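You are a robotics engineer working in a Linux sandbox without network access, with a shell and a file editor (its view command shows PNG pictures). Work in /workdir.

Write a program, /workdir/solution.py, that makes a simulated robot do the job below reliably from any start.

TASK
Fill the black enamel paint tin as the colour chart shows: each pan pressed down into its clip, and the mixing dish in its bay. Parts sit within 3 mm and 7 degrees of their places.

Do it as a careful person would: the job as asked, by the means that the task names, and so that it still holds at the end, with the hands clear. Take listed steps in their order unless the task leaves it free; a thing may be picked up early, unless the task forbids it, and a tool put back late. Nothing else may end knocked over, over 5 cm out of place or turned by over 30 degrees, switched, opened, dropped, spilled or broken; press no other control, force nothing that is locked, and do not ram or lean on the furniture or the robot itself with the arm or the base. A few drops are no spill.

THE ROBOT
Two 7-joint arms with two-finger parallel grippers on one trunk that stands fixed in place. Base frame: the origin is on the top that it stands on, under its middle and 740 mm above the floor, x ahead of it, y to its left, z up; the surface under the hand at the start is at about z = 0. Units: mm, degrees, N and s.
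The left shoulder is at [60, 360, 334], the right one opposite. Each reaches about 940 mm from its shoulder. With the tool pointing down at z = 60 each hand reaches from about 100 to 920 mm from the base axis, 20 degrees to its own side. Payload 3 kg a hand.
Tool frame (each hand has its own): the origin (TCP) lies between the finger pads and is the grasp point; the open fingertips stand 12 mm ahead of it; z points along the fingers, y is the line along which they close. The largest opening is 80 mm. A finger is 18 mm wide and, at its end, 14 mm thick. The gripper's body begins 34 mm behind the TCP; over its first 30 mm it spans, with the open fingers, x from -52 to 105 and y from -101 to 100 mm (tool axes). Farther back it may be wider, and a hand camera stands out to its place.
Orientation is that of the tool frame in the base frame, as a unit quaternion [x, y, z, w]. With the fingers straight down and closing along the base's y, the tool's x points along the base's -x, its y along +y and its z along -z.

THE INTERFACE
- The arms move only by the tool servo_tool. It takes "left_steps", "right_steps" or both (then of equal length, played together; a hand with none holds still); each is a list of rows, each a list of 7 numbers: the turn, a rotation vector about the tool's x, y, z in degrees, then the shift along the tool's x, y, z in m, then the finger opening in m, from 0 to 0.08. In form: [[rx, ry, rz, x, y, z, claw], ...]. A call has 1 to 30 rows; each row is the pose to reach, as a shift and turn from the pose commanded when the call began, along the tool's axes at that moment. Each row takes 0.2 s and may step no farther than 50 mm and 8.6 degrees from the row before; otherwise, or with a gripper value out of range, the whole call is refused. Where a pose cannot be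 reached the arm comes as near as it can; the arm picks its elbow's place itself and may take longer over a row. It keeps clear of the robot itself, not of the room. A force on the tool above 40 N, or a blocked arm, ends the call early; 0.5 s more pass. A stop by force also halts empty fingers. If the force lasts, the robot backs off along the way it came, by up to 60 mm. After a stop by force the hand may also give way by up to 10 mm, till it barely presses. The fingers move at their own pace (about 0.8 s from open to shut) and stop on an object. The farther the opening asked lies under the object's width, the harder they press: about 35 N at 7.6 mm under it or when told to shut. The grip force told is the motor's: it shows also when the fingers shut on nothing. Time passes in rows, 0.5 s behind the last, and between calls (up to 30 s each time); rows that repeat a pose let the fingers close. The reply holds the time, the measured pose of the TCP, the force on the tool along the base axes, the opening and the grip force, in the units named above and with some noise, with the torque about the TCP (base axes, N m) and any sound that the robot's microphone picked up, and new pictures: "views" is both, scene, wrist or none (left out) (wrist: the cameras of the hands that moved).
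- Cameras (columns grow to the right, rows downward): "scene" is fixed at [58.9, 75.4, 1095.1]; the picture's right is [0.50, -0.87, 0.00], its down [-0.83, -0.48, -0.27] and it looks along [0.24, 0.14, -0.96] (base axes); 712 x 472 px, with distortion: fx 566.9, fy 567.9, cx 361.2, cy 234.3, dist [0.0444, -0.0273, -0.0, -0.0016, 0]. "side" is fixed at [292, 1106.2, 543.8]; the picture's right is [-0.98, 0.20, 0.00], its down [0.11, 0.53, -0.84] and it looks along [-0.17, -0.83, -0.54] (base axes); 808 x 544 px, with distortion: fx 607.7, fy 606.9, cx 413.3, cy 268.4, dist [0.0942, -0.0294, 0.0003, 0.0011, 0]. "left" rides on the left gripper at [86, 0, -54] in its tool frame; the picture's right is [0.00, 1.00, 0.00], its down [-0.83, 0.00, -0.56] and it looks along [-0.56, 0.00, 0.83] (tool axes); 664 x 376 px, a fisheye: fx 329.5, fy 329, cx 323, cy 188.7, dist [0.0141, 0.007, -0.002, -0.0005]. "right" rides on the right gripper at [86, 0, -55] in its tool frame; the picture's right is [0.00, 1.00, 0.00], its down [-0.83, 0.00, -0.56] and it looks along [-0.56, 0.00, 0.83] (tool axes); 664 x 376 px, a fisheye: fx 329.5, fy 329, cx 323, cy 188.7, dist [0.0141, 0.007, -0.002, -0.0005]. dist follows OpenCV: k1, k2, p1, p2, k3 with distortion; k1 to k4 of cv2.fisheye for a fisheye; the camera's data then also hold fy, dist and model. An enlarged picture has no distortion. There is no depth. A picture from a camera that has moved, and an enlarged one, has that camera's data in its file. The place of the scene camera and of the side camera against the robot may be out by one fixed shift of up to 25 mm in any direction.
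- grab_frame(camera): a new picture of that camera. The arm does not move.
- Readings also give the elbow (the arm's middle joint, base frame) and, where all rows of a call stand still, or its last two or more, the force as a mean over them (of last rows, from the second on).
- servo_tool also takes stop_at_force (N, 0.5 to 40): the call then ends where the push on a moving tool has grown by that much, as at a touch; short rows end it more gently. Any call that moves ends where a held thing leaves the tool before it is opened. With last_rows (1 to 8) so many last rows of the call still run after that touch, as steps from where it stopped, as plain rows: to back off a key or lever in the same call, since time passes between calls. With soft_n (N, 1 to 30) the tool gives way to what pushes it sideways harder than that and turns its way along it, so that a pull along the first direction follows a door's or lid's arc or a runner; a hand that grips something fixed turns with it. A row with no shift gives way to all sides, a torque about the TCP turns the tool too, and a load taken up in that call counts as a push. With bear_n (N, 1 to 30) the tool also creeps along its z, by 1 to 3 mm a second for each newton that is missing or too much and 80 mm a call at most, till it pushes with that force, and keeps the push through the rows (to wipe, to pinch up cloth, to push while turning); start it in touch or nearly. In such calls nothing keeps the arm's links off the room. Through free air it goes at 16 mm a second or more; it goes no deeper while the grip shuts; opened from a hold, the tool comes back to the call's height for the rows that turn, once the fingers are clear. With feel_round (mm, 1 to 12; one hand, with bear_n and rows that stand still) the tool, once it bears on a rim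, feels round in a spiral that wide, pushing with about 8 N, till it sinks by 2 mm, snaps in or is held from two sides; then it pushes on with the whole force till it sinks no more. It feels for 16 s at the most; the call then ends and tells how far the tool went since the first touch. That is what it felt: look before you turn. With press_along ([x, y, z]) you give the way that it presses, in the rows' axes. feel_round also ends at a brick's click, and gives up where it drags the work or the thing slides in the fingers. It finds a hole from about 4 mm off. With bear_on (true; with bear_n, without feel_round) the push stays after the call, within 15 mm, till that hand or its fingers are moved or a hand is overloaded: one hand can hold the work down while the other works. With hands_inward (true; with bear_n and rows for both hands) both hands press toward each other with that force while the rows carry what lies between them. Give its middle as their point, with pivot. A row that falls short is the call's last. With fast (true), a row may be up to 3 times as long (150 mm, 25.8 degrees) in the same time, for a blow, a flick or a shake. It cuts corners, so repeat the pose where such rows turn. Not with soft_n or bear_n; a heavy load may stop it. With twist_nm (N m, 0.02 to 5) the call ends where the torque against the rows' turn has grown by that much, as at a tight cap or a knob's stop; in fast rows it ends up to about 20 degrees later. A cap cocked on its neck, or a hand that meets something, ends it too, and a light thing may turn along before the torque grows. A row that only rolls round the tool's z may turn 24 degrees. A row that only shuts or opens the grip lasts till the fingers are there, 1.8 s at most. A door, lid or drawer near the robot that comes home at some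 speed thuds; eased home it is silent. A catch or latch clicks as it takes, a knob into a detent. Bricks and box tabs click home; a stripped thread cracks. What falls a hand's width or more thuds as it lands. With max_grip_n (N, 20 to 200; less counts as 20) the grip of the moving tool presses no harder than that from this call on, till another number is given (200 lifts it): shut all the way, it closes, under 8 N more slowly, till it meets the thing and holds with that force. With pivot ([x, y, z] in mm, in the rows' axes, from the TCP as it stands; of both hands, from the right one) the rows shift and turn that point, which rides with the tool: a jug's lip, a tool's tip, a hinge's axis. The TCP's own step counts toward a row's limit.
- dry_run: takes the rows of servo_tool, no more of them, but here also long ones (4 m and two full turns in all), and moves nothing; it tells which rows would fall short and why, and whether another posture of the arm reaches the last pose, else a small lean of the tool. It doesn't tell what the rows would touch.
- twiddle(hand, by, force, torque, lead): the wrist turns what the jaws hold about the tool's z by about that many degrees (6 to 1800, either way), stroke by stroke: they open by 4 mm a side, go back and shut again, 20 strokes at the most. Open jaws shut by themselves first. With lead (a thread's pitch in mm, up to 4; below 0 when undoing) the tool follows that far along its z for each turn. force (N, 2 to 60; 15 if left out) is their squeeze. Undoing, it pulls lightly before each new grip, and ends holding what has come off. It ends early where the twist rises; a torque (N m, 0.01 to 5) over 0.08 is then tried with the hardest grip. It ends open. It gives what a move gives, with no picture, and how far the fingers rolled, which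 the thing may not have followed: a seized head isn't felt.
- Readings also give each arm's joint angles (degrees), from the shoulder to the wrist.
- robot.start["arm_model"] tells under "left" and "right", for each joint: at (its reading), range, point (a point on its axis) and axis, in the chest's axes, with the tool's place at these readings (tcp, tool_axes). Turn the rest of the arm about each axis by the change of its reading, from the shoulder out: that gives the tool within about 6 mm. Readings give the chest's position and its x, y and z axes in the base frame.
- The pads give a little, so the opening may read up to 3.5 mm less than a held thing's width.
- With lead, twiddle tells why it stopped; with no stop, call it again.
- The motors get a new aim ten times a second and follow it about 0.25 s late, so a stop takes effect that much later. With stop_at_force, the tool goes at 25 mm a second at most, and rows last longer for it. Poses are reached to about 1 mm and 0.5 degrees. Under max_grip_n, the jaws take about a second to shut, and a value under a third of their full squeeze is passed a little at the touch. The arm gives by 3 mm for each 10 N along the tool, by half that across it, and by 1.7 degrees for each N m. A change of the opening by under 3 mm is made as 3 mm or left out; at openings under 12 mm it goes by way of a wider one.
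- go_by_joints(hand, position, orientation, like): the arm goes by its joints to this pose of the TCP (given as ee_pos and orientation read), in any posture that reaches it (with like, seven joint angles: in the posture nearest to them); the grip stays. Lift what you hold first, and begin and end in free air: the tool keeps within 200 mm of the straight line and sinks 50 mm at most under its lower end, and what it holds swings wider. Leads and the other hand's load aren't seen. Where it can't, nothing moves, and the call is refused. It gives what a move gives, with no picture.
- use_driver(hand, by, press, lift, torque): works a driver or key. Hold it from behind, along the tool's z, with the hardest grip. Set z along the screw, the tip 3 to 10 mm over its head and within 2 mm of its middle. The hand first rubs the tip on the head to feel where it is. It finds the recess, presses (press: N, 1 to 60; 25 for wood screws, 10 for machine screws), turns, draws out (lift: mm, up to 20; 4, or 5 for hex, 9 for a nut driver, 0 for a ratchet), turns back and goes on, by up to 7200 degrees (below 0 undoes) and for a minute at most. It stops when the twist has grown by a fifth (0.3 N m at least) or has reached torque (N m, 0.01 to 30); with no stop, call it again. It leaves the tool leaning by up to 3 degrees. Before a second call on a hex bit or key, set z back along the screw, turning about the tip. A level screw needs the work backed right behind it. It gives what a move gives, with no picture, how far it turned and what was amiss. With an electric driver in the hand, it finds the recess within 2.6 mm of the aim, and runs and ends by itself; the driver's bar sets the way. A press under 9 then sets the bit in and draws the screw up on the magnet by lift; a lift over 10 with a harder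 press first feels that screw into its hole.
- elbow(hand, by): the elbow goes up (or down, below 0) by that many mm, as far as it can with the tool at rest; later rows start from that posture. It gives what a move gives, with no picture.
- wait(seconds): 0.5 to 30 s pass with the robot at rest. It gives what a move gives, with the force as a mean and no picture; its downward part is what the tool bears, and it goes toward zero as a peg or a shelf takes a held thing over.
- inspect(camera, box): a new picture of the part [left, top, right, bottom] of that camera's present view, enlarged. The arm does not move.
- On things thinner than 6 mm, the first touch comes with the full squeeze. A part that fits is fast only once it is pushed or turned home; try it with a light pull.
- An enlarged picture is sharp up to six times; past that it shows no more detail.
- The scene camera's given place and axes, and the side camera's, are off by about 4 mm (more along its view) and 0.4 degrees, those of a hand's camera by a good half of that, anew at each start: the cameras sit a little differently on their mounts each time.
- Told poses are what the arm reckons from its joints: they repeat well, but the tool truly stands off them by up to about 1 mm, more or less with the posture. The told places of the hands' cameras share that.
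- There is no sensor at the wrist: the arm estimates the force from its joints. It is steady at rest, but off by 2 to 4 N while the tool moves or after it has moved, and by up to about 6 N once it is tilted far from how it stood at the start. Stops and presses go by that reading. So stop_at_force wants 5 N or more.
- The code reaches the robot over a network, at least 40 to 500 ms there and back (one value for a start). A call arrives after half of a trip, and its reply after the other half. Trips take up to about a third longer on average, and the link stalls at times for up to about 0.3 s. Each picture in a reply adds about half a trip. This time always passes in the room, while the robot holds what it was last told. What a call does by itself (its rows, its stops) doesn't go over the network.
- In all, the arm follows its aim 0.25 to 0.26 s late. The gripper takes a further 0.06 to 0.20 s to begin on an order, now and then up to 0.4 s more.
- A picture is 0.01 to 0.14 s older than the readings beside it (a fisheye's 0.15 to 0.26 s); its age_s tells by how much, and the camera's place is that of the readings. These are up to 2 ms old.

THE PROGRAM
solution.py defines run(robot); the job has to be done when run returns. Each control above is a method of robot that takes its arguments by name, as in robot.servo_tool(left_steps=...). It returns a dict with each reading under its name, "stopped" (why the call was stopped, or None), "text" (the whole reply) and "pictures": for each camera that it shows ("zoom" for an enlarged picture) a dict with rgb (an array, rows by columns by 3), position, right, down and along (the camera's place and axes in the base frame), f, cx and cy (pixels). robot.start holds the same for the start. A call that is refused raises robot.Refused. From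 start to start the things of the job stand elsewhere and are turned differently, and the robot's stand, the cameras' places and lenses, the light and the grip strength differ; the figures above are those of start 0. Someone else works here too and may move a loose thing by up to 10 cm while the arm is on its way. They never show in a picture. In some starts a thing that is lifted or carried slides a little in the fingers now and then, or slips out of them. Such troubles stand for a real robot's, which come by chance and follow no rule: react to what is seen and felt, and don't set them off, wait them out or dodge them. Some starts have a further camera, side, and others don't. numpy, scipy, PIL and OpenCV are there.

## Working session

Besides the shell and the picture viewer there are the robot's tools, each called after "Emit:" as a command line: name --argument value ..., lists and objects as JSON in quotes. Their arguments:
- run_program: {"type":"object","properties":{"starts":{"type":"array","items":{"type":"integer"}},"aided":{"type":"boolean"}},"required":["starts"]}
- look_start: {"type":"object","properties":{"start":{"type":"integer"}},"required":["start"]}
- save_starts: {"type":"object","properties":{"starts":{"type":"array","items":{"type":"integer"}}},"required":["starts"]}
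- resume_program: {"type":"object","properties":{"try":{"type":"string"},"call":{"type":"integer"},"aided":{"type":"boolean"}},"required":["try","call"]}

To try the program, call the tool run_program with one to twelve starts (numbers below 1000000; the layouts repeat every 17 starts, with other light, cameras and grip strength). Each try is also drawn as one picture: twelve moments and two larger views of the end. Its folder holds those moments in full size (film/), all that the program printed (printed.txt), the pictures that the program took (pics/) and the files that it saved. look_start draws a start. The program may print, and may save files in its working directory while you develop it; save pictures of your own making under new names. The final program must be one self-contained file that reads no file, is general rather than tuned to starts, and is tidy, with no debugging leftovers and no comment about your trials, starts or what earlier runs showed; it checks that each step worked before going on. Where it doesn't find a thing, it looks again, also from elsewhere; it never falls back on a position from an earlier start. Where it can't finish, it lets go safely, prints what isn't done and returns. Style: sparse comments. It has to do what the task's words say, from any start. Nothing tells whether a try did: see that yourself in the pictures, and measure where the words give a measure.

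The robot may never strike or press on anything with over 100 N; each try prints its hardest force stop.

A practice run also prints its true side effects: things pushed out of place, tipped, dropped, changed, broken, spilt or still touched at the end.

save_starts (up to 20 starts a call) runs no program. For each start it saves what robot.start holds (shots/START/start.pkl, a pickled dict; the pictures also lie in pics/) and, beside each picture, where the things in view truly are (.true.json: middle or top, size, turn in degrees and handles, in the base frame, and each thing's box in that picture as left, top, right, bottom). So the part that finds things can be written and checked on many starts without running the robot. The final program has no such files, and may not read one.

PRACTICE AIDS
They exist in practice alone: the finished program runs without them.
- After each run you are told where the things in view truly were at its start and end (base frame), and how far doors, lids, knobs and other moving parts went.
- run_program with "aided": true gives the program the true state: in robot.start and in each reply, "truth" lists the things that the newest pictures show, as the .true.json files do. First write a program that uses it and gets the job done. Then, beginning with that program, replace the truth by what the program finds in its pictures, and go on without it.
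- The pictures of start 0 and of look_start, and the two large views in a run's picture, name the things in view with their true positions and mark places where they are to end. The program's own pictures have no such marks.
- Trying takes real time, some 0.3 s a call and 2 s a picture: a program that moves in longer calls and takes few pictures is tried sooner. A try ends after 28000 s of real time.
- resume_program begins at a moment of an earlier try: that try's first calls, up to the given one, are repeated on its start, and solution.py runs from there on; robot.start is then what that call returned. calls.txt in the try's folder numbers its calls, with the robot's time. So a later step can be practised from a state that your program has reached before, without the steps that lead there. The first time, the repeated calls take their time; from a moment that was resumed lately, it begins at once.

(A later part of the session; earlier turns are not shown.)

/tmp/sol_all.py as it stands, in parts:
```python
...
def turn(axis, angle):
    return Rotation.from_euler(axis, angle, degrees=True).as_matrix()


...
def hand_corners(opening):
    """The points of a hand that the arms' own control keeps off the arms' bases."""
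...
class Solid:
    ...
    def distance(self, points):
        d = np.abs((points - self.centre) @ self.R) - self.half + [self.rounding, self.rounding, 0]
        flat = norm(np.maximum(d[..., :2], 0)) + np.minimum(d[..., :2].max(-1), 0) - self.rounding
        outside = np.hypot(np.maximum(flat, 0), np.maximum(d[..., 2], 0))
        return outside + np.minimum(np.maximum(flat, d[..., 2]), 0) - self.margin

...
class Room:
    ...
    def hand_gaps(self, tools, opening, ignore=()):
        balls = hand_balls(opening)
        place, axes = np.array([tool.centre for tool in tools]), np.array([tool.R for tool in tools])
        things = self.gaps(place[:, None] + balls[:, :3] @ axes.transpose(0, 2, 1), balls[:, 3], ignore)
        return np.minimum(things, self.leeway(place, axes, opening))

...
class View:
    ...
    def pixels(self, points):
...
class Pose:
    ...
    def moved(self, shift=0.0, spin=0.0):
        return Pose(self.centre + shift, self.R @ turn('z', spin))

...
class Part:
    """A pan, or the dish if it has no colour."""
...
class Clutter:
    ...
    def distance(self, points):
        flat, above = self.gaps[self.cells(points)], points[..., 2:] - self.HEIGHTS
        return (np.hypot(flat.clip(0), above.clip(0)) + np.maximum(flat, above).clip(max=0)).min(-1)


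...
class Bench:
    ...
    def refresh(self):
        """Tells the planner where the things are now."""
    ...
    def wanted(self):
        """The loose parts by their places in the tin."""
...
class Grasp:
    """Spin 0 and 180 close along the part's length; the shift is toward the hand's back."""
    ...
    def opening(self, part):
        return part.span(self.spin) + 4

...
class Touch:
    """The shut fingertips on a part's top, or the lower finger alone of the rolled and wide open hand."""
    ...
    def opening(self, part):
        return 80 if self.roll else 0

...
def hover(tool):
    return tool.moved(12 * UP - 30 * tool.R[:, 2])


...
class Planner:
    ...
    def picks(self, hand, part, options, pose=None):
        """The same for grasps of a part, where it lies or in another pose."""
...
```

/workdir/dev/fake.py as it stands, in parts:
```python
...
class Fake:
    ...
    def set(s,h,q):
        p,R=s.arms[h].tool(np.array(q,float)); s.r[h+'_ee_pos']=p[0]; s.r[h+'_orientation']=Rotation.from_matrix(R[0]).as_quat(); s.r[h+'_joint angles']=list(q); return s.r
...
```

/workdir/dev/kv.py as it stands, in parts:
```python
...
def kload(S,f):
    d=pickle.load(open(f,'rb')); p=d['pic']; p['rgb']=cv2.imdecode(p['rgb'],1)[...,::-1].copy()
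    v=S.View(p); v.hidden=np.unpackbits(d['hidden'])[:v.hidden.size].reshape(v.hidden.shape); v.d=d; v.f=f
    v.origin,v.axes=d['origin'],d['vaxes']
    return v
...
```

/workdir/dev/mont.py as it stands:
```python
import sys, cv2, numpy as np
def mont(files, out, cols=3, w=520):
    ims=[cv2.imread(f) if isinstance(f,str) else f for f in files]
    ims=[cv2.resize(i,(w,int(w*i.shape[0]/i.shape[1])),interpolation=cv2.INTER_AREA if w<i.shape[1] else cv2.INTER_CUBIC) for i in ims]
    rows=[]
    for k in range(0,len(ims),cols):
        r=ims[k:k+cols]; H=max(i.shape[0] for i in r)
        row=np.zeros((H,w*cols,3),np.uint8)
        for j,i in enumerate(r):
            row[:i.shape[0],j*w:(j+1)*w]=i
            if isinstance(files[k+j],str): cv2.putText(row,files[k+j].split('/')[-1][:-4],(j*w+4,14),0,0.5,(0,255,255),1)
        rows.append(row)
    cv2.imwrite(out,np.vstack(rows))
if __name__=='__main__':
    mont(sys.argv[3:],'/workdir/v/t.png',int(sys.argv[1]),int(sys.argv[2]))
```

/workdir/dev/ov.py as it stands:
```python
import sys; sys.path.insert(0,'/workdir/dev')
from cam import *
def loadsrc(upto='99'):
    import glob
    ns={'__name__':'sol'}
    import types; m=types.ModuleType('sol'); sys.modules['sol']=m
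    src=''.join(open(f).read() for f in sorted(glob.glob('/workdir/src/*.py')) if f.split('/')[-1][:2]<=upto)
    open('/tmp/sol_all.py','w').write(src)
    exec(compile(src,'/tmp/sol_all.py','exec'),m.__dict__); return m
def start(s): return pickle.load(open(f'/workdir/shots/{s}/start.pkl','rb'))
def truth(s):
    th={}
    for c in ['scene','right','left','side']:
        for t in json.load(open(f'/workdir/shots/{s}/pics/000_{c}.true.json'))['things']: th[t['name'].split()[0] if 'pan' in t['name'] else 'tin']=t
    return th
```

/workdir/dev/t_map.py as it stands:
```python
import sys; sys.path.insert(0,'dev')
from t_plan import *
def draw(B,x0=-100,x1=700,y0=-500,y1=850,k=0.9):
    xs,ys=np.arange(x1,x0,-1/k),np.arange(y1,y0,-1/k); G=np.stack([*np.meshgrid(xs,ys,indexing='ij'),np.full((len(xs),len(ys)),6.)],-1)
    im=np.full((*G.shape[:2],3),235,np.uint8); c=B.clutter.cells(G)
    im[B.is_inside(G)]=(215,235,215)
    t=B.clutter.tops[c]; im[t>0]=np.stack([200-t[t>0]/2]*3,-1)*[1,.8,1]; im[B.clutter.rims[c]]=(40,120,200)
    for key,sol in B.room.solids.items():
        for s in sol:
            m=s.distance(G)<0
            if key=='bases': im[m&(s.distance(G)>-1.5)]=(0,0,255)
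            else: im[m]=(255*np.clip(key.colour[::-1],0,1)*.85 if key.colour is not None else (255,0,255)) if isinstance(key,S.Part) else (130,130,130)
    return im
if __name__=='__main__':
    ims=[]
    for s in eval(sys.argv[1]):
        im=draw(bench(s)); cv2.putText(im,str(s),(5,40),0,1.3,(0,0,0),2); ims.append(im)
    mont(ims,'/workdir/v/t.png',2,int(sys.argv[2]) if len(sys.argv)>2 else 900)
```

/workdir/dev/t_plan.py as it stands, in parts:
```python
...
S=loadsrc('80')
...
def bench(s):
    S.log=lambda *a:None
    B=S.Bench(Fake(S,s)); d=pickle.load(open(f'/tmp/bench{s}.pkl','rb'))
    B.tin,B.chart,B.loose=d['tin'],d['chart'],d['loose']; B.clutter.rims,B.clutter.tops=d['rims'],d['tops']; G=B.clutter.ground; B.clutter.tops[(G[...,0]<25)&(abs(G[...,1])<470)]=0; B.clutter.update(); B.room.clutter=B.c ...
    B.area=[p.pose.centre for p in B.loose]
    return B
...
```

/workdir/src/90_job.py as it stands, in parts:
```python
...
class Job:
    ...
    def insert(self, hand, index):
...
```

```bash
cd /workdir; p(){ echo "--- $1"; sed -n "$2p" runs/021_start$1/log.txt | sed -E 's/stopped in row/row/; s/the force on the tool//' | grep -v "^picture" | cut -c1-230; }; p 46 612,660; p 46 464,475; p 53 548,560; p 62 548,563; grep -n "^dry" runs/021_start*/log.txt | cut -c1-260 | head -20
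```

```text
--- 46
== slide 0 right Touch(spin=310, lean=40, roll=-12, shift=0.0) 35 [171.2 358.2   0. ] [184. 285.   0.]
    775.1 r [251.4 280.2  68.4] w 79.9 q 37 52 41 96 -43 49 -178 F [-0.4, 1.4, -1.0]  
    779.0 r [390.1 322.1 126.1] w 79.9 q 40 51 28 80 -8 44 -77 F [-1.5, -0.1, -1.3]  
    783.0 r [370.5 468.6 184.8] w 79.9 q 47 66 36 63 29 13 55 F [-0.5, 0.3, -0.1]  
    784.5 r [217.5 383.5  69.9] w 79.9 q 52 55 27 87 35 26 69 F [0.5, 1.2, 0.2]  
sight [171.2 358.2   0. ] [171.23 358.47   0.7 ] 20.2 20 0.8
    786.4 r [206.2 395.6  51.8] w 79.9 q 55 59 26 83 34 25 70 F [0.8, 0.2, 1.0]  
SHORT [ 2.5 -3.2  4.1]
    792.7 r [204.1 398.4  36. ] w 79.9 q 33 80 55 81 -31 24 108 F [-0.3, 1.4, 1.1]  
SHORT [ 0.4 -0.4  4.3]
TROUBLE the pan was not under the fingers
    793.9 r [204.4 398.2  43.2] w 79.9 q 34 77 54 82 -27 24 106 F [0.1, 0.4, -1.4]  
SHORT [ 0.3 -0.2 -6.8]
    795.4 r [217.4 383.5  71.3] w 79.9 q 32 70 52 88 -18 23 102 F [-1.1, 2.3, -0.2]  
    797.4 r [417.  361.6 267.9] w 79.9 q 45 44 21 71 7 48 92 F [-1.4, 0.7, 0.6]  
    799.5 r [237.8 357.2 225.6] w 79.9 q 64 38 9 81 21 57 90 F [0.9, 1.4, 0.0]  
find tin 0.56 [277.  265.4   1.5]
   old 233 0.64 new 233 0.64
== slide 0 right Touch(spin=310, lean=40, roll=-12, shift=0.0) 48 [170.9 357.6   0. ] [184. 284.   0.]
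    806.5 r [479.8 353.  338.1] w 79.9 q 42 40 18 73 28 40 78 F [-0.4, 1.0, 0.2]  
    808.5 r [218.4 383.3  70.3] w 79.9 q 52 55 28 87 34 26 70 F [-1.5, 0.8, 0.5]  
sight [170.9 357.6   0. ] [170.97 358.08  -0.14] 20.1 20 0.81
    811.3 r [205.  396.8  49.4] w 79.9 q 54 59 27 83 33 25 71 F [0.7, 1.1, 0.9]  
    815.2 r [205.2 397.6  35.5] w 79.9 q 55 61 27 81 33 25 70 F [-1.0, 0.3, 3.3]  
TROUBLE the pan was not under the fingers
    817.7 r [205.9 396.1  51.7] w 79.9 q 40 68 44 85 -1 21 92 F [0.5, 0.8, -1.0]  
    819.1 r [218.8 381.5  80. ] w 79.9 q 36 64 46 89 -3 22 93 F [-0.9, 2.1, -0.3]  
    821.2 r [274.3 367.8 225.8] w 79.9 q 62 43 9 73 20 61 89 F [0.6, 1.6, -1.8]  
find tin 0.57 [277.2 266.    1.4]
   old 245 0.64 new 245 0.65
== slide 0 right Touch(spin=310, lean=40, roll=-12, shift=0.0) 95 [170.5 357.8   0. ] [184. 284.   0.]
    829.3 r [216.7 383.1  70.1] w 79.9 q 53 55 27 87 35 26 69 F [0.1, 2.1, -1.1]  
sight [170.5 357.8   0. ] [171.09 358.06   0.17] 20.1 20 0.8
    830.9 r [206.6 395.2  52.1] w 79.9 q 55 59 26 83 35 26 70 F [0.7, -0.5, 0.0]  
SHORT [ 2.9 -3.2  4.4]
    834.4 r [206.1 395.9  50.8] w 79.9 q 28 86 64 81 -49 30 118 F [0.3, 1.2, 0.0]  
SHORT [ 2.4 -2.5 19.1]
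TROUBLE the pan was not under the fingers
    836.5 r [232.  401.9  47.8] w 79.9 q 36 76 52 76 -27 33 107 F [-1.3, 2.1, -0.1]  
    838.2 r [363.8 446.4 190.1] w 79.9 q 52 62 25 55 8 41 99 F [-1.1, 0.0, -1.9]  
    839.6 r [241.4 382.2 225.8] w 79.9 q 66 43 8 73 20 60 92 F [0.5, 2.1, 0.8]  
--- 46
    571.5 r [ 548.9 -132.1  387.6] w 34.8 q 15 -5 18 120 -36 65 13 F [1.2, 0.2, 1.7]  
    573.6 r [203.6 131.6  92.9] w 34.8 q 33 23 35 136 -70 20 70 F [1.3, -0.4, 0.1]  
    575.0 r [ 36.3 188.6  33.1] w 34.8 q 44 43 36 127 -64 8 78 F [0.0, 0.6, -0.1]  
    576.3 r [ 33.8 216.8  61.2] w 34.8 q 60 34 25 124 -74 13 70 F [-0.9, 0.6, 0.2]  
sight [ 35.5 230.9   0. ] [ 34.65 231.28  -0.17] 81.5 20 0.77
    578.2 r [ 34.2 227.5  32.7] w 34.8 q 63 39 22 119 -79 13 74 F [0.2, 0.9, 1.2]  
    579.6 r [ 34.2 227.1  31. ] w 34.8 q 63 39 22 119 -79 13 74 F [-0.5, 2.7, 1.4]  
SHORT [ 0.2 -0.   9.7]
there [ 0.17 -0.01  9.66]
TROUBLE the hand did not get to the part
    581.4 r [ 34.7 226.8  45.1] w 34.8 q 67 36 18 121 -73 10 70 F [-0.4, 1.3, -1.6]  
--- 53
    720.3 r [308.6 290.8  56.5] w 33.9 q 53 44 16 103 3 17 25 F [1.2, 0.0, -0.7]  
    722.2 r [293.8 326.4 160.6] w 33.9 q 23 52 51 98 -5 30 51 F [1.1, -0.1, -0.7]  
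    724.0 r [155.6 209.   59.4] w 33.9 q 19 58 56 112 -27 45 86 F [0.8, 0.7, 0.3]  
sight [140.1 209.4   0. ] [140.51 210.45   0.11] 179.6 20 0.83
dry 3: the arm would meet the robot's body; short by 6.0 mm and 0.0 degrees; no clear posture reaches the last pose from here; it does with the tool turned by [0.0, 15.0, 0.0] degrees about the base axes)
    728.0 r [142.3 210.4  33.6] w 33.9 q 65 38 10 112 33 43 47 F [0.7, 0.0, 0.6]  
    729.2 r [142.5 210.1  32.7] w 33.9 q 65 38 10 112 33 43 47 F [0.0, 0.4, 1.1]  
SHORT [ 0.1 -0.3 10.8]
there [ 0.13 -0.34 10.83]
TROUBLE the hand did not get to the part
    731.2 r [142.4 210.5  46.7] w 33.9 q 77 36 -1 111 42 48 42 F [0.5, 0.2, 0.1]  
    732.7 r [157.4 210.   78.6] w 33.9 q 76 32 -2 112 40 51 44 F [0.0, 1.7, -0.9]  
--- 62
    668.2 l [347.  350.3  98.3] w 39.9 q 18 9 -13 147 -1 64 -92 F [0.5, -1.6, 0.0]  
    670.1 l [256.6 369.7 141.5] w 39.9 q 22 5 -50 157 28 83 -53 F [0.9, -0.4, 0.6]  
    671.3 l [155.5 477.5  86.5] w 39.9 q 18 17 -60 161 13 68 -36 F [1.0, -0.4, -0.5]  
    672.8 l [152.9 461.   50.4] w 39.9 q 18 35 -59 160 42 72 -27 F [0.5, -0.1, 0.2]  
sight [139.4 431.4   0. ] [138.73 432.17   0.03] 171.0 20 0.81
    674.5 l [143.4 441.8  35.4] w 39.9 q 17 36 -54 162 47 69 -29 F [1.1, -0.1, 1.0]  
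SHORT [1.6 2.8 2.2]
    676.9 l [141.6 438.6  21.4] w 39.9 q 14 38 -50 162 50 68 -30 F [1.0, -0.8, 1.2]  
there [-0.19 -0.44  0.23]
    678.1 l [141.6 438.6  21.4] w 18.2 q 14 38 -50 162 50 68 -31 F [0.9, -0.7, 1.7]  
    679.8 l [141.7 438.7  31.1] w 18.2 q 20 39 -54 162 51 71 -32 F [0.5, -0.8, 0.9]  
SHORT [-0.1 -0.3 -4.1]
    681.2 l [151.7 461.6  50.6] w 18.2 q 21 38 -60 160 45 75 -29 F [1.2, -0.9, -0.3]  
    682.4 l [150.9 460.5  80.9] w 18.2 q 28 31 -71 163 38 76 -24 F [0.0, -0.1, 0.2]  
runs/021_start18/log.txt:328:dry 3: the arm would meet the robot's body; short by 6.0 mm and 0.0 degrees; no clear posture reaches the last pose from here; it does with the tool turned by [4.0, 12.0, 8.0] degrees about the base axes)
runs/021_start18/log.txt:446:dry : the arm would meet the robot's body; short by 13.0 mm and 0.0 degrees; no clear posture reaches the last pose from here; it does with the tool turned by [13.0, 7.0, 0.0] degrees about the base axes)
runs/021_start18/log.txt:447:dry : the arm would meet the robot's body; short by 11.0 mm and 0.0 degrees; no clear posture reaches the last pose from here; it does with the tool turned by [13.0, 7.0, 0.0] degrees about the base axes)
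runs/021_start18/log.txt:448:dry : the arm would meet the robot's body; short by 15.0 mm and 0.0 degrees; no clear posture reaches the last pose from here; it does with the tool turned by [13.0, 7.0, 0.0] degrees about the base axes)
runs/021_start20/log.txt:471:dry 3: the arm would meet the robot's body; short by 4.0 mm and 0.0 degrees; no clear posture reaches the last pose from here; it does with the tool turned by [1.0, 13.0, 8.0] degrees about the base axes)
runs/021_start43/log.txt:389:dry : the arm would meet the robot's body; short by 4.0 mm and 0.0 degrees; no clear posture reaches the last pose from here; it does with the tool turned by [-4.0, 14.0, 4.0] degrees about the base axes)
runs/021_start43/log.txt:390:dry : the arm would meet the robot's body; short by 8.0 mm and 0.0 degrees; no clear posture reaches the last pose from here; it does with the tool turned by [-4.0, 14.0, 4.0] degrees about the base axes)
runs/021_start43/log.txt:391:dry  the arm would meet the robot's body; short by 14.0 mm and 0.0 degrees; no clear posture reaches the last pose from here; it does with the tool turned by [-4.0, 14.0, 4.0] degrees about the base axes)
runs/021_start43/log.txt:404:dry : the arm would meet the robot's body; short by 11.0 mm and 0.0 degrees; no clear posture reaches the last pose from here; it does with the tool turned by [7.0, 12.0, 5.0] degrees about the base axes)
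runs/021_start43/log.txt:405:dry 2: the arm would meet the robot's body; short by 8.0 mm and 0.0 degrees; no clear posture reaches the last pose from here; it does with the tool turned by [7.0, 12.0, 5.0] degrees about the base axes)
runs/021_start43/log.txt:406:dry : the arm would meet the robot's body; short by 13.0 mm and 0.0 degrees; no clear posture reaches the last pose from here; it does with the tool turned by [7.0, 12.0, 5.0] degrees about the base axes)
runs/021_start43/log.txt:418:dry : the arm would meet the robot's body; short by 10.0 mm and 0.0 degrees; no clear posture reaches the last pose from here; it does with the tool turned by [7.0, 12.0, 5.0] degrees about the base axes)
runs/021_start43/log.txt:419:dry 2: the arm would meet the robot's body; short by 8.0 mm and 0.0 degrees; no clear posture reaches the last pose from here; it does with the tool turned by [7.0, 12.0, 5.0] degrees about the base axes)
runs/021_start43/log.txt:420:dry : the arm would meet the robot's body; short by 12.0 mm and 0.0 degrees; no clear posture reaches the last pose from here; it does with the tool turned by [7.0, 12.0, 5.0] degrees about the base axes)
runs/021_start53/log.txt:553:dry 3: the arm would meet the robot's body; short by 6.0 mm and 0.0 degrees; no clear posture reaches the last pose from here; it does with the tool turned by [0.0, 15.0, 0.0] degrees about the base axes)
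```

```bash
cd /workdir; p(){ echo "--- $1"; sed -n "$2p" runs/021_start$1/log.txt | sed -E 's/ q [-0-9 ]+F/ F/; s/stopped in row/row/; s/the force on the tool//' | grep -v "^picture" | cut -c1-130; }; p 34 286,312; p 34 512,519; p 34 556,562;  p 34 574,580; p 43 384,424 | grep -E "==|sight|TROUB|dry"
```

```text
--- 34
    364.8 r [ 582.5 -164.5  449.9] w 34.9 F [-0.5, -0.2, 0.5]  
    366.7 r [ 366.4 -359.   641.9] w 34.9 F [1.0, -0.7, -0.1]  
    369.1 l [382.3 452.9  57.1] w 34.4 F [0.8, 0.8, -0.9]  
sight [369.3 436.5   0. ] [369.69 436.69  -0.37] 51.4 20 0.86
sight [421.9 440.4   0. ] [421.88 440.43   0.  ] 101.6 1 0.0
    371.0 l [370.5 437.8  33.7] w 34.4 F [-0.3, 1.8, -0.4]  
    373.3 l [371.3 438.   23.8] w 34.3 F [-0.3, 1.3, 1.6] row 8 (left hand):  changed by as much as was asked; the commanded pose 
TROUBLE the left hand was stopped: row 8 (left hand):  changed by as much as was asked; the commanded pose now lies on the row's l
    374.7 l [371.5 438.1  37.3] w 34.4 F [-0.8, 0.8, -1.0]  
    376.1 l [384.1 453.6  66.9] w 34.4 F [0.4, 0.9, -0.2]  
    377.8 l [422.4 485.8 225.5] w 34.4 F [-0.3, -0.3, -1.0]  
find tin 0.22 [424.7 249.4   0.7]
== direct 1 left Grasp(spin=0, lean=30, shift=0, depth=5.2) 22 [386.2 541.3   0. ]
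    382.7 l [378.9 554.9  60. ] w 34.4 F [-0.5, -0.6, 0.4]  
sight [386.2 541.3   0. ] [387.18 540.73  -0.54] 116.9 20 0.85
sight [380.2 591.5   0. ] [380.19 591.41   0.  ] 93.6 2 0.84
    384.8 l [386.8 540.7  33.8] w 34.4 F [-1.1, -0.2, -0.9]  
    386.8 l [387.3 540.8  22. ] w 34.4 F [-0.5, -1.0, -0.7]  
there [ 0.22 -0.12  0.13]
    388.0 l [387.3 540.9  22. ] w 28.7 F [-0.6, -1.0, -0.5]  
    389.6 l [387.  540.6  35.3] w 28.7 F [-1.0, -0.9, -2.0]  
    390.9 l [379.7 554.7  60. ] w 28.7 F [-0.2, -0.5, -2.2]  
--- 34
    637.2 l [499.5 224.9  79.5] w 34.9 F [-0.3, 0.4, -1.8]  
    639.3 l [452.3  99.5  92.1] w 34.9 F [0.8, 1.0, 0.4]  
    640.2 l [452.1  99.8  61.6] w 34.9 F [-0.8, -0.1, -0.4]  
sight [447.7  94.2   0. ] [448.28  94.9   -0.38] 50.6 20 0.82
    642.1 l [445.6  92.   33.5] w 34.9 F [-1.7, -0.2, -1.1]  
    644.2 l [446.5  91.2  25.8] w 34.9 F [-1.4, -1.8, 1.7] row 8 (left hand):  changed by as much as was asked; the commanded pose
TROUBLE the left hand was stopped: row 8 (left hand):  changed by as much as was asked; the commanded pose now lies on the row's l
--- 34
    685.8 l [445.1  91.7  90.9] w 40.0 F [-0.7, -0.5, -0.5]  
    686.8 l [445.5  91.4  61.3] w 40.0 F [-0.5, -1.2, -0.2]  
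sight [446.9  95.3   0. ] [448.02  95.08  -0.36] 50.6 20 0.7
    688.8 l [446.2  91.7  31.4] w 40.0 F [-0.4, -0.2, 0.7]  
    690.9 l [446.4  91.8  22.3] w 40.0 F [0.5, 0.0, 1.2] row 7 (left hand):  changed by as much as was asked; the commanded pose n
TROUBLE the left hand was stopped: row 7 (left hand):  changed by as much as was asked; the commanded pose now lies on the row's l
--- 34
    707.1 r [497.6 101.1 181. ] w 39.8 F [-0.8, -0.2, 0.7]  
    708.2 r [446.9  91.4  60.8] w 39.8 F [1.0, -0.5, 0.8]  
sight [448.9  95.4   0. ] [448.73  94.52  -0.36] 50.5 20 0.66
    710.2 r [446.5  90.9  31.4] w 39.8 F [0.0, -0.4, 2.4]  
    712.4 r [447.5  90.7  22.4] w 39.8 F [0.5, 0.0, 1.9] row 7 (right hand):  changed by as much as was asked; the commanded pose 
TROUBLE the right hand was stopped: row 7 (right hand):  changed by as much as was asked; the commanded pose now lies on the row's
== direct 3 right Grasp(spin=0, lean=-20, shift=0, depth=5.2) 13 [191.4 219.3   0. ]
sight [191.4 219.3   0. ] [190.49 218.44  -0.05] 58.7 20 0.75
dry : the arm would meet the robot's body; short by 4.0 mm and 0.0 degrees; no clear posture reaches the last pose from here; it d
dry : the arm would meet the robot's body; short by 8.0 mm and 0.0 degrees; no clear posture reaches the last pose from here; it d
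dry  the arm would meet the robot's body; short by 14.0 mm and 0.0 degrees; no clear posture reaches the last pose from here; it d
TROUBLE there is no room for the fingers
== direct 3 right Grasp(spin=180, lean=20, shift=0, depth=5.2) 20 [190.9 218.5   0. ]
sight [190.9 218.5   0. ] [191.26 218.76   0.11] 58.3 20 0.81
dry : the arm would meet the robot's body; short by 11.0 mm and 0.0 degrees; no clear posture reaches the last pose from here; it 
dry 2: the arm would meet the robot's body; short by 8.0 mm and 0.0 degrees; no clear posture reaches the last pose from here; it 
dry : the arm would meet the robot's body; short by 13.0 mm and 0.0 degrees; no clear posture reaches the last pose from here; it 
TROUBLE there is no room for the fingers
== direct 3 right Grasp(spin=180, lean=20, shift=0, depth=5.2) 26 [191.9 218.    0. ]
sight [191.9 218.    0. ] [191.2  218.89   0.  ] 58.7 20 0.81
dry : the arm would meet the robot's body; short by 10.0 mm and 0.0 degrees; no clear posture reaches the last pose from here; it 
dry 2: the arm would meet the robot's body; short by 8.0 mm and 0.0 degrees; no clear posture reaches the last pose from here; it 
dry : the arm would meet the robot's body; short by 12.0 mm and 0.0 degrees; no clear posture reaches the last pose from here; it 
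TROUBLE there is no room for the fingers
```

```bash
cd /workdir; cat > /tmp/l12.py <<'EOF'
import sys; sys.path.insert(0,'/workdir/dev')
from t_plan import *
B=bench(12); P=S.Planner(B); B.area+=list(B.tin(S.PLACES)); p=B.wanted()[0]
p.pose=S.Pose(np.array([171.2,358.4,0]),S.turn('z',20.2)); B.loose=[p]; B.filled=set(range(1,16)); B.refresh()
def info(t):
    tool=t.tool(p,p.pose); out=[]
    for x in (tool.moved(-3*S.UP),tool,tool.moved(5*S.UP),tool.moved(12*S.UP),S.hover(tool)):
        c=x(S.hand_corners(t.opening(p))); d=np.min([b.distance(c) for b in B.room.bases],0); k=d.argmin()
        out.append(f'{d[k]:.1f}{S.hand_corners(t.opening(p))[k].round()}')
    return out, B.room.hand_gaps([tool],t.opening(p),(p,)).round(1), tool.centre.round(1)
print(info(S.Touch(310,40,-12)))
opts=[S.Touch(s,l,r,sh) for s in range(0,360,10) for l in (-30,-20,20,30,40,45) for r in (-20,-12,0,12,20) for sh in (0,4)]
for h in B.hands.values():
    t=time.time(); x=P.picks(h,p,opts); seen=set()
    for r in x:
        if r.choice not in seen and len(seen)<12: seen.add(r.choice); print(h.name,round(r.cost),r.choice,r.posture.round(),*info(r.choice))
    print(time.time()-t)
EOF
python3 /tmp/l12.py; python3 dev/t_map.py "(12,)" 900
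```

```text
(['2.3[ 14. -92. -39.]', '2.3[ 14. -92. -39.]', '2.3[ 14. -92. -39.]', '1.0[  8. -53.   9.]', '13.7[  8. -53.   9.]'], array([2.3]), array([203.7, 398.8,  35.7]))
right 24 Touch(spin=310, lean=40, roll=-12, shift=4) [53. 56. 27. 87. 36. 27. 69.] ['6.3[ 14. -92. -39.]', '6.3[ 14. -92. -39.]', '6.2[  8. -53.   9.]', '4.3[  8. -53.   9.]', '17.3[  8. -53.   9.]'] [3.2] [207.2 396.9  35.7]
right 25 Touch(spin=320, lean=45, roll=-12, shift=4) [53. 60. 25. 78. 38. 41. 61.] ['9.8[ 93. -10. -52.]', '8.7[  8. -53.   9.]', '6.1[  8. -53.   9.]', '4.6[  8. -53.   9.]', '21.8[  8. -53.   9.]'] [3.2] [201.9 401.8  34.9]
right 25 Touch(spin=330, lean=45, roll=-12, shift=4) [57. 64. 21. 68. 35. 53. 59.] ['3.8[ 93. -10. -52.]', '3.8[ 93. -10. -52.]', '3.8[ 93. -10. -52.]', '3.8[ 93. -10. -52.]', '22.0[ 93. -10. -52.]'] [3.2] [193.9 406.5  34.9]
right 25 Touch(spin=320, lean=45, roll=-20, shift=4) [48. 57. 32. 87. 43. 28. 54.] ['5.0[106. -10. -70.]', '5.4[ 93. -10. -52.]', '5.4[ 93. -10. -52.]', '4.5[  8. -53.   9.]', '19.9[  8. -53.   9.]'] [3.2] [205.2 396.7  39.8]
right 27 Touch(spin=310, lean=45, roll=-12, shift=4) [49. 57. 30. 86. 40. 28. 64.] ['10.3[ 14. -92. -39.]', '9.3[  8. -53.   9.]', '6.7[  8. -53.   9.]', '5.2[  8. -53.   9.]', '20.0[  8. -53.   9.]'] [2.1] [209.  395.8  34.9]
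right 28 Touch(spin=310, lean=45, roll=-12, shift=0) [50. 57. 30. 86. 40. 28. 64.] ['6.3[ 14. -92. -39.]', '6.3[ 14. -92. -39.]', '3.8[  8. -53.   9.]', '2.0[  8. -53.   9.]', '16.4[  8. -53.   9.]'] [3.3] [205.5 397.8  34.9]
right 28 Touch(spin=310, lean=45, roll=-20, shift=4) [43. 58. 40. 94. 42. 14. 58.] ['5.0[ 14. -92. -39.]', '5.0[ 14. -92. -39.]', '5.0[ 14. -92. -39.]', '5.0[  8. -53.   9.]', '17.4[  8. -53.   9.]'] [2.1] [211.3 390.2  39.8]
right 28 Touch(spin=300, lean=45, roll=-12, shift=4) [43. 58. 39. 94. 35. 14. 71.] ['1.7[ 14. -92. -39.]', '1.7[ 14. -92. -39.]', '1.7[ 14. -92. -39.]', '1.7[ 14. -92. -39.]', '17.9[  8. -53.   9.]'] [1.7] [214.9 388.7  34.9]
right 30 Touch(spin=320, lean=40, roll=-12, shift=4) [56. 58. 23. 79. 34. 38. 65.] ['1.1[106. -10. -70.]', '1.1[106. -10. -70.]', '2.1[ 93. -10. -52.]', '2.1[ 93. -10. -52.]', '15.5[ 93. -10. -52.]'] [1.1] [200.  402.5  35.7]
right 31 Touch(spin=330, lean=45, roll=-20, shift=4) [52. 59. 26. 79. 40. 40. 52.] ['1.0[ 93. -10. -52.]', '1.0[ 93. -10. -52.]', '1.0[ 93. -10. -52.]', '1.0[ 93. -10. -52.]', '19.8[ 93. -10. -52.]'] [1.] [198.1 402.   39.8]
right 31 Touch(spin=320, lean=45, roll=-12, shift=0) [54. 60. 25. 78. 38. 41. 61.] ['6.9[ 93. -10. -52.]', '6.0[  8. -53.   9.]', '2.9[  8. -53.   9.]', '0.9[  8. -53.   9.]', '18.0[  8. -53.   9.]'] [3.] [198.1 403.2  34.9]
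right 32 Touch(spin=310, lean=40, roll=-12, shift=0) [53. 56. 27. 87. 35. 27. 70.] ['2.3[ 14. -92. -39.]', '2.3[ 14. -92. -39.]', '2.3[ 14. -92. -39.]', '1.0[  8. -53.   9.]', '13.7[  8. -53.   9.]'] [2.3] [203.7 398.8  35.7]
1.0468332767486572
left 39 Touch(spin=0, lean=45, roll=12, shift=4) [ 85.  40. -77. 166.  60.  80. -33.] ['7.1[ 93.  10. -52.]', '7.1[ 93.  10. -52.]', '5.9[ 8. 53.  9.]', '4.3[ 8. 53.  9.]', '22.5[ 8. 53.  9.]'] [2.9] [202.2 315.2  34.9]
left 39 Touch(spin=0, lean=45, roll=20, shift=4) [ 79.  40. -78. 166.  62.  84. -38.] ['3.4[ 93.  10. -52.]', '3.4[ 93.  10. -52.]', '3.4[ 93.  10. -52.]', '3.4[ 93.  10. -52.]', '20.4[ 93.  10. -52.]'] [3.4] [205.5 320.4  39.8]
left 40 Touch(spin=10, lean=45, roll=12, shift=4) [ 80.  40. -78. 166.  64.  82. -31.] ['11.0[ 8. 53.  9.]', '9.0[ 8. 53.  9.]', '6.4[ 8. 53.  9.]', '4.9[ 8. 53.  9.]', '20.9[ 8. 53.  9.]'] [3.] [209.2 321.2  34.9]
left 40 Touch(spin=10, lean=45, roll=20, shift=4) [ 75.  43. -79. 167.  66.  87. -37.] ['6.7[106.  10. -70.]', '7.1[106.  10. -70.]', '6.2[ 8. 53.  9.]', '4.8[ 8. 53.  9.]', '18.6[ 8. 53.  9.]'] [3.9] [211.6 326.9  39.8]
left 41 Touch(spin=20, lean=45, roll=12, shift=4) [ 76.  43. -79. 167.  68.  85. -30.] ['5.7[ 14.  92. -39.]', '5.7[ 14.  92. -39.]', '5.7[ 14.  92. -39.]', '5.6[ 8. 53.  9.]', '18.9[ 8. 53.  9.]'] [3.3] [215.1 328.4  34.9]
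left 42 Touch(spin=320, lean=45, roll=-12, shift=4) [-20.   4.  26. 170. -28.  53.   9.] ['9.8[ 93. -10. -52.]', '8.7[  8. -53.   9.]', '6.1[  8. -53.   9.]', '4.6[  8. -53.   9.]', '21.8[  8. -53.   9.]'] [3.2] [201.9 401.8  34.9]
left 42 Touch(spin=330, lean=45, roll=-12, shift=4) [-25.   4.  26. 169. -24.  54.  10.] ['3.8[ 93. -10. -52.]', '3.8[ 93. -10. -52.]', '3.8[ 93. -10. -52.]', '3.8[ 93. -10. -52.]', '22.0[ 93. -10. -52.]'] [3.2] [193.9 406.5  34.9]
left 43 Touch(spin=320, lean=45, roll=-20, shift=4) [-12.   3.  26. 170. -32.  55.  15.] ['5.0[106. -10. -70.]', '5.4[ 93. -10. -52.]', '5.4[ 93. -10. -52.]', '4.5[  8. -53.   9.]', '19.9[  8. -53.   9.]'] [3.2] [205.2 396.7  39.8]
left 43 Touch(spin=350, lean=45, roll=12, shift=4) [ 91.  41. -77. 165.  58.  80. -36.] ['1.0[ 93.  10. -52.]', '1.0[ 93.  10. -52.]', '1.0[ 93.  10. -52.]', '1.0[ 93.  10. -52.]', '20.5[ 93.  10. -52.]'] [1.] [194.2 310.5  34.9]
left 44 Touch(spin=10, lean=45, roll=12, shift=0) [ 82.  44. -78. 167.  66.  85. -32.] ['8.5[ 7. 56. -7.]', '6.4[ 8. 53.  9.]', '3.4[ 8. 53.  9.]', '1.5[ 8. 53.  9.]', '17.2[ 8. 53.  9.]'] [2.9] [205.8 319.2  34.9]
left 44 Touch(spin=10, lean=40, roll=12, shift=4) [ 92.  60. -81. 169.  76.  97. -36.] ['4.7[106.  10. -70.]', '4.7[106.  10. -70.]', '5.5[106.  10. -70.]', '3.9[ 8. 53.  9.]', '17.6[ 93.  10. -52.]'] [3.1] [207.5 320.2  35.7]
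left 45 Touch(spin=20, lean=45, roll=12, shift=0) [ 78.  46. -79. 167.  69.  88. -31.] ['1.7[ 14.  92. -39.]', '1.7[ 14.  92. -39.]', '1.7[ 14.  92. -39.]', '1.7[ 14.  92. -39.]', '15.5[ 8. 53.  9.]'] [1.7] [212.  325.8  34.9]
1.0649991035461426
```

View /workdir/runs/021_start46/film.png

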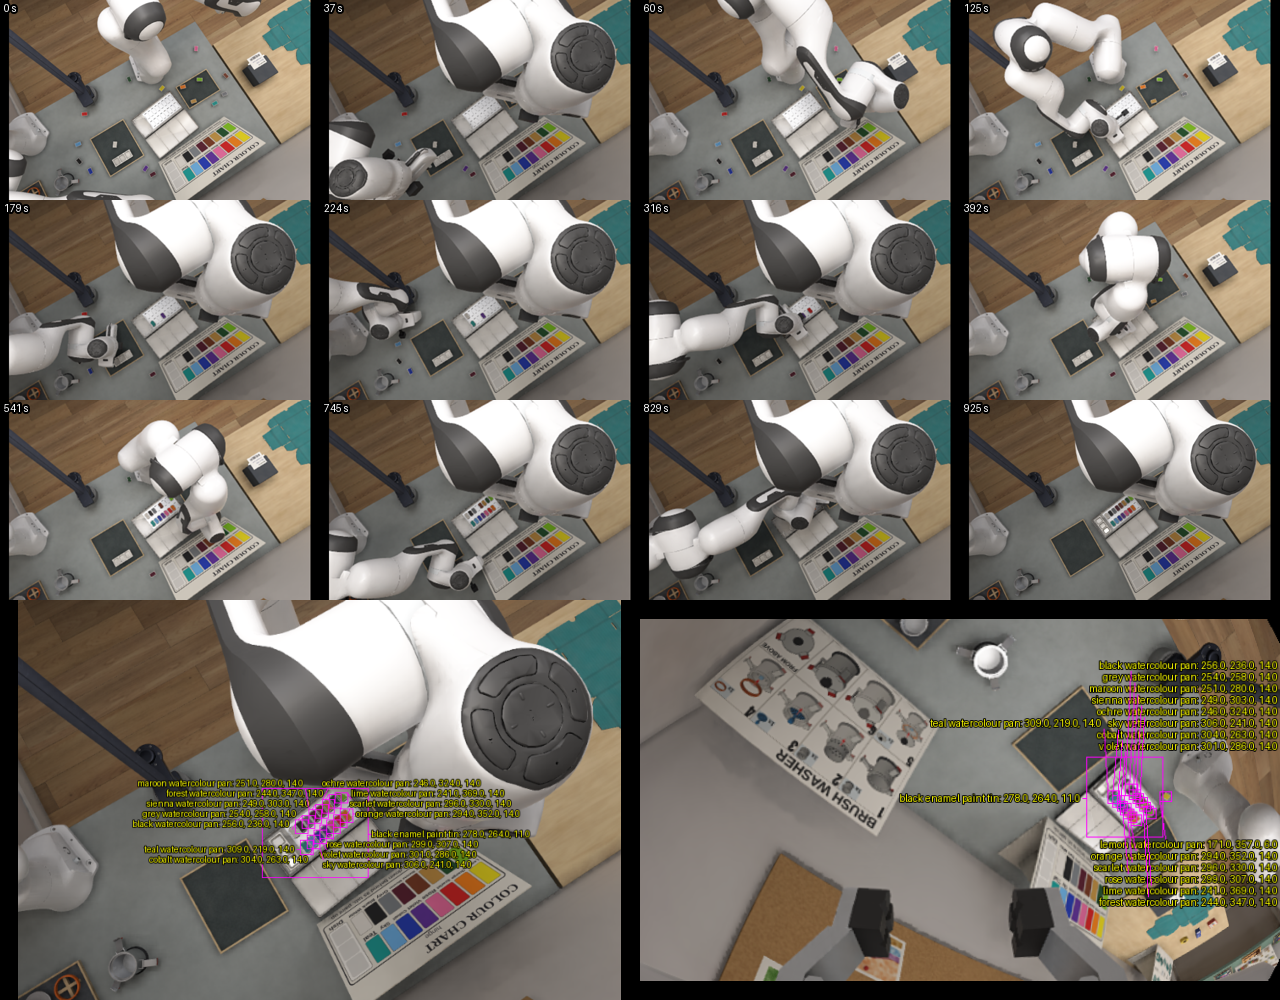

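```bash
cd /workdir
L=runs/021_start34/log.txt; grep -n -E "^lens|^==|^there|TROUBLE" $L | cut -c1-100 | sed -n '1,70p' | awk '/there/{printf "%s ", $0; next} {print ""; printf "%s ", $0}'; echo; for n in 294 519 562 580; do sed -n "$((n-7)),${n}p" $L | grep picture; done
```

```text
36:lens right [ 0.24  2.56 -0.95] 
66:lens left [-0.4  -0.43  3.12] 
72:== direct 2 right Grasp(spin=0, lean=0, shift=0, depth=5.2) 4 [347.5  62.7   6. ] 81:there [ 0.34 -0.92  0.6 ] 
108:== direct 4 right Grasp(spin=180, lean=10, shift=0, depth=5.2) 15 [225.3 -80.6   6. ] 
115:TROUBLE the part is not where it was 
121:== direct 4 right Grasp(spin=180, lean=0, shift=0, depth=5.2) 4 [291.3 -38.6   6. ] 127:there [ 0.01  0.38 -0.3 ] 
152:== direct 9 right Grasp(spin=0, lean=0, shift=0, depth=5.2) 5 [535.7 -61.    0. ] 161:there [-0.07  0.08  0.3 ] 
188:== direct 15 right Grasp(spin=0, lean=0, shift=0, depth=5.2) 7 [124.5 155.    0. ] 198:there [ 0.2  -0.25  0.3 ] 
218:== direct 5 right Grasp(spin=0, lean=-10, shift=0, depth=5.2) 25 [ 173.9 -172.9    0. ] 227:there [ 0.13 -0.   -0.08] 
251:== direct 12 right Grasp(spin=0, lean=40, shift=0, depth=5.2) 24 [ 83.  -21.4   0. ] 259:there [-0.09  0.43  0.07] 
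283:== direct 0 left Grasp(spin=0, lean=40, shift=0, depth=5.2) 24 [369.3 436.5   0. ] 
294:TROUBLE the left hand was stopped: stopped in row 8 (left hand): the force on the tool changed b 
301:== direct 1 left Grasp(spin=0, lean=30, shift=0, depth=5.2) 22 [386.2 541.3   0. ] 308:there [ 0.22 -0.12  0.13] 
327:== direct 3 left Grasp(spin=0, lean=30, shift=0, depth=5.2) 21 [380.2 591.5   0. ] 334:there [0.25 0.48 0.23] 
354:== direct 7 left Grasp(spin=0, lean=40, shift=0, depth=5.2) 19 [106.6 604.7  -0. ] 362:there [ 0.58  0.34 -0.33] 
383:== direct 10 left Grasp(spin=0, lean=10, shift=0, depth=5.2) 23 [256.5 679.3   0. ] 392:there [0.53 0.22 0.32] 
413:== direct 13 left Grasp(spin=0, lean=45, shift=0, depth=5.2) 25 [228.  507.8   6. ] 423:there [-0.03 -0.07  0.31] 
442:== direct 0 right Grasp(spin=180, lean=40, shift=0, depth=5.2) 24 [369.7 437.5   0. ] 454:there [ 0.58 -0.01  0.47] 
476:== direct 11 left Grasp(spin=180, lean=-10, shift=0, depth=5.2) 24 [420.7 441.7   0. ] 487:there [0.01 0.14 0.42] 
509:== direct 6 left Grasp(spin=0, lean=20, shift=-3, depth=5.2) 32 [447.7  94.2   0. ] 
519:TROUBLE the left hand was stopped: stopped in row 8 (left hand): the force on the tool changed b 
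527:== direct 8 left Grasp(spin=180, lean=45, shift=0, depth=5.2) 28 [234.8 561.7   6. ] 533:there [-0.16 -0.05  0.21] 
553:== stage 6 left Grasp(spin=195, lean=0, shift=4, depth=5.2) 17 [446.9  95.3   0. ] [460.  70.    
562:TROUBLE the left hand was stopped: stopped in row 7 (left hand): the force on the tool changed b 
570:== stage 6 right Grasp(spin=195, lean=0, shift=4, depth=5.2) 18 [448.9  95.4   0. ] [460.  70.   
580:TROUBLE the right hand was stopped: stopped in row 7 (right hand): the force on the tool changed 
588:== stage 6 right Grasp(spin=15, lean=0, shift=0, depth=5.2) 22 [448.   95.2   0. ] [460.  70.    594:there [-0.15 -0.52  0.7 ] 
612:== direct 6 right Grasp(spin=0, lean=0, shift=0, depth=5.2) 3 [458.7  70.5   0. ] 619:there [-0.38 -0.26  0.4 ] 
639:== stage 14 left Grasp(spin=270, lean=-10, shift=0, depth=5.2) 3 [ 269.3 -195.9    0. ] [280.  1 649:there [-0.12  0.43  0.02] 
663:== direct 14 right Grasp(spin=180, lean=0, shift=0, depth=5.2) 4 [280.    9.9   6. ] 673:there [1.1  0.41 0.1 ] 
692:== direct 16 right Grasp(spin=0, lean=0, shift=0, depth=5.2) 1 [375.  -25.6   6. ] 699:there [0.92 0.23 0.1 ] 
picture 64 left zoom
picture 95 left zoom
picture 102 left zoom
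picture 105 right zoom
```

```bash
cd /workdir; cat > /tmp/o.py <<'EOF'
import sys; sys.path.insert(0,'/workdir/dev')
from kv import *
S=loadsrc('80'); np.set_printoptions(suppress=True,linewidth=200)
ims=[]
for k,c,yaw,g in ((64,[369.69,436.69,0],51.4,S.Grasp(0,40)),(95,[448.28,94.9,0],50.6,S.Grasp(0,20,-3)),(102,[448.02,95.08,0],50.6,S.Grasp(195,0,4)),(105,[448.73,94.52,0],50.5,S.Grasp(195,0,4))):
    v=kload(S,f'/workdir/runs/021_start34/k{k:03d}.pkl'); p=S.Part(S.Pose(np.array(c),S.turn('z',yaw)),np.zeros(3)); im=v.rgb.copy()
    t=g.tool(p,p.pose); o=g.opening(p)/2
    for s in (-1,1):
        for z in (12.2,3):
            q=v.pixels(t([[x,s*(o+y),z] for x,y in ((-9,0),(9,0),(9,15),(-9,15))])); cv2.polylines(im,[q.round().astype(np.int32)],True,(255,0,0),1)
    ims.append(im[...,::-1])
mont(ims,'/workdir/v/t.png',2,664)
EOF
python3 /tmp/o.py
```

```text
(no output)
```

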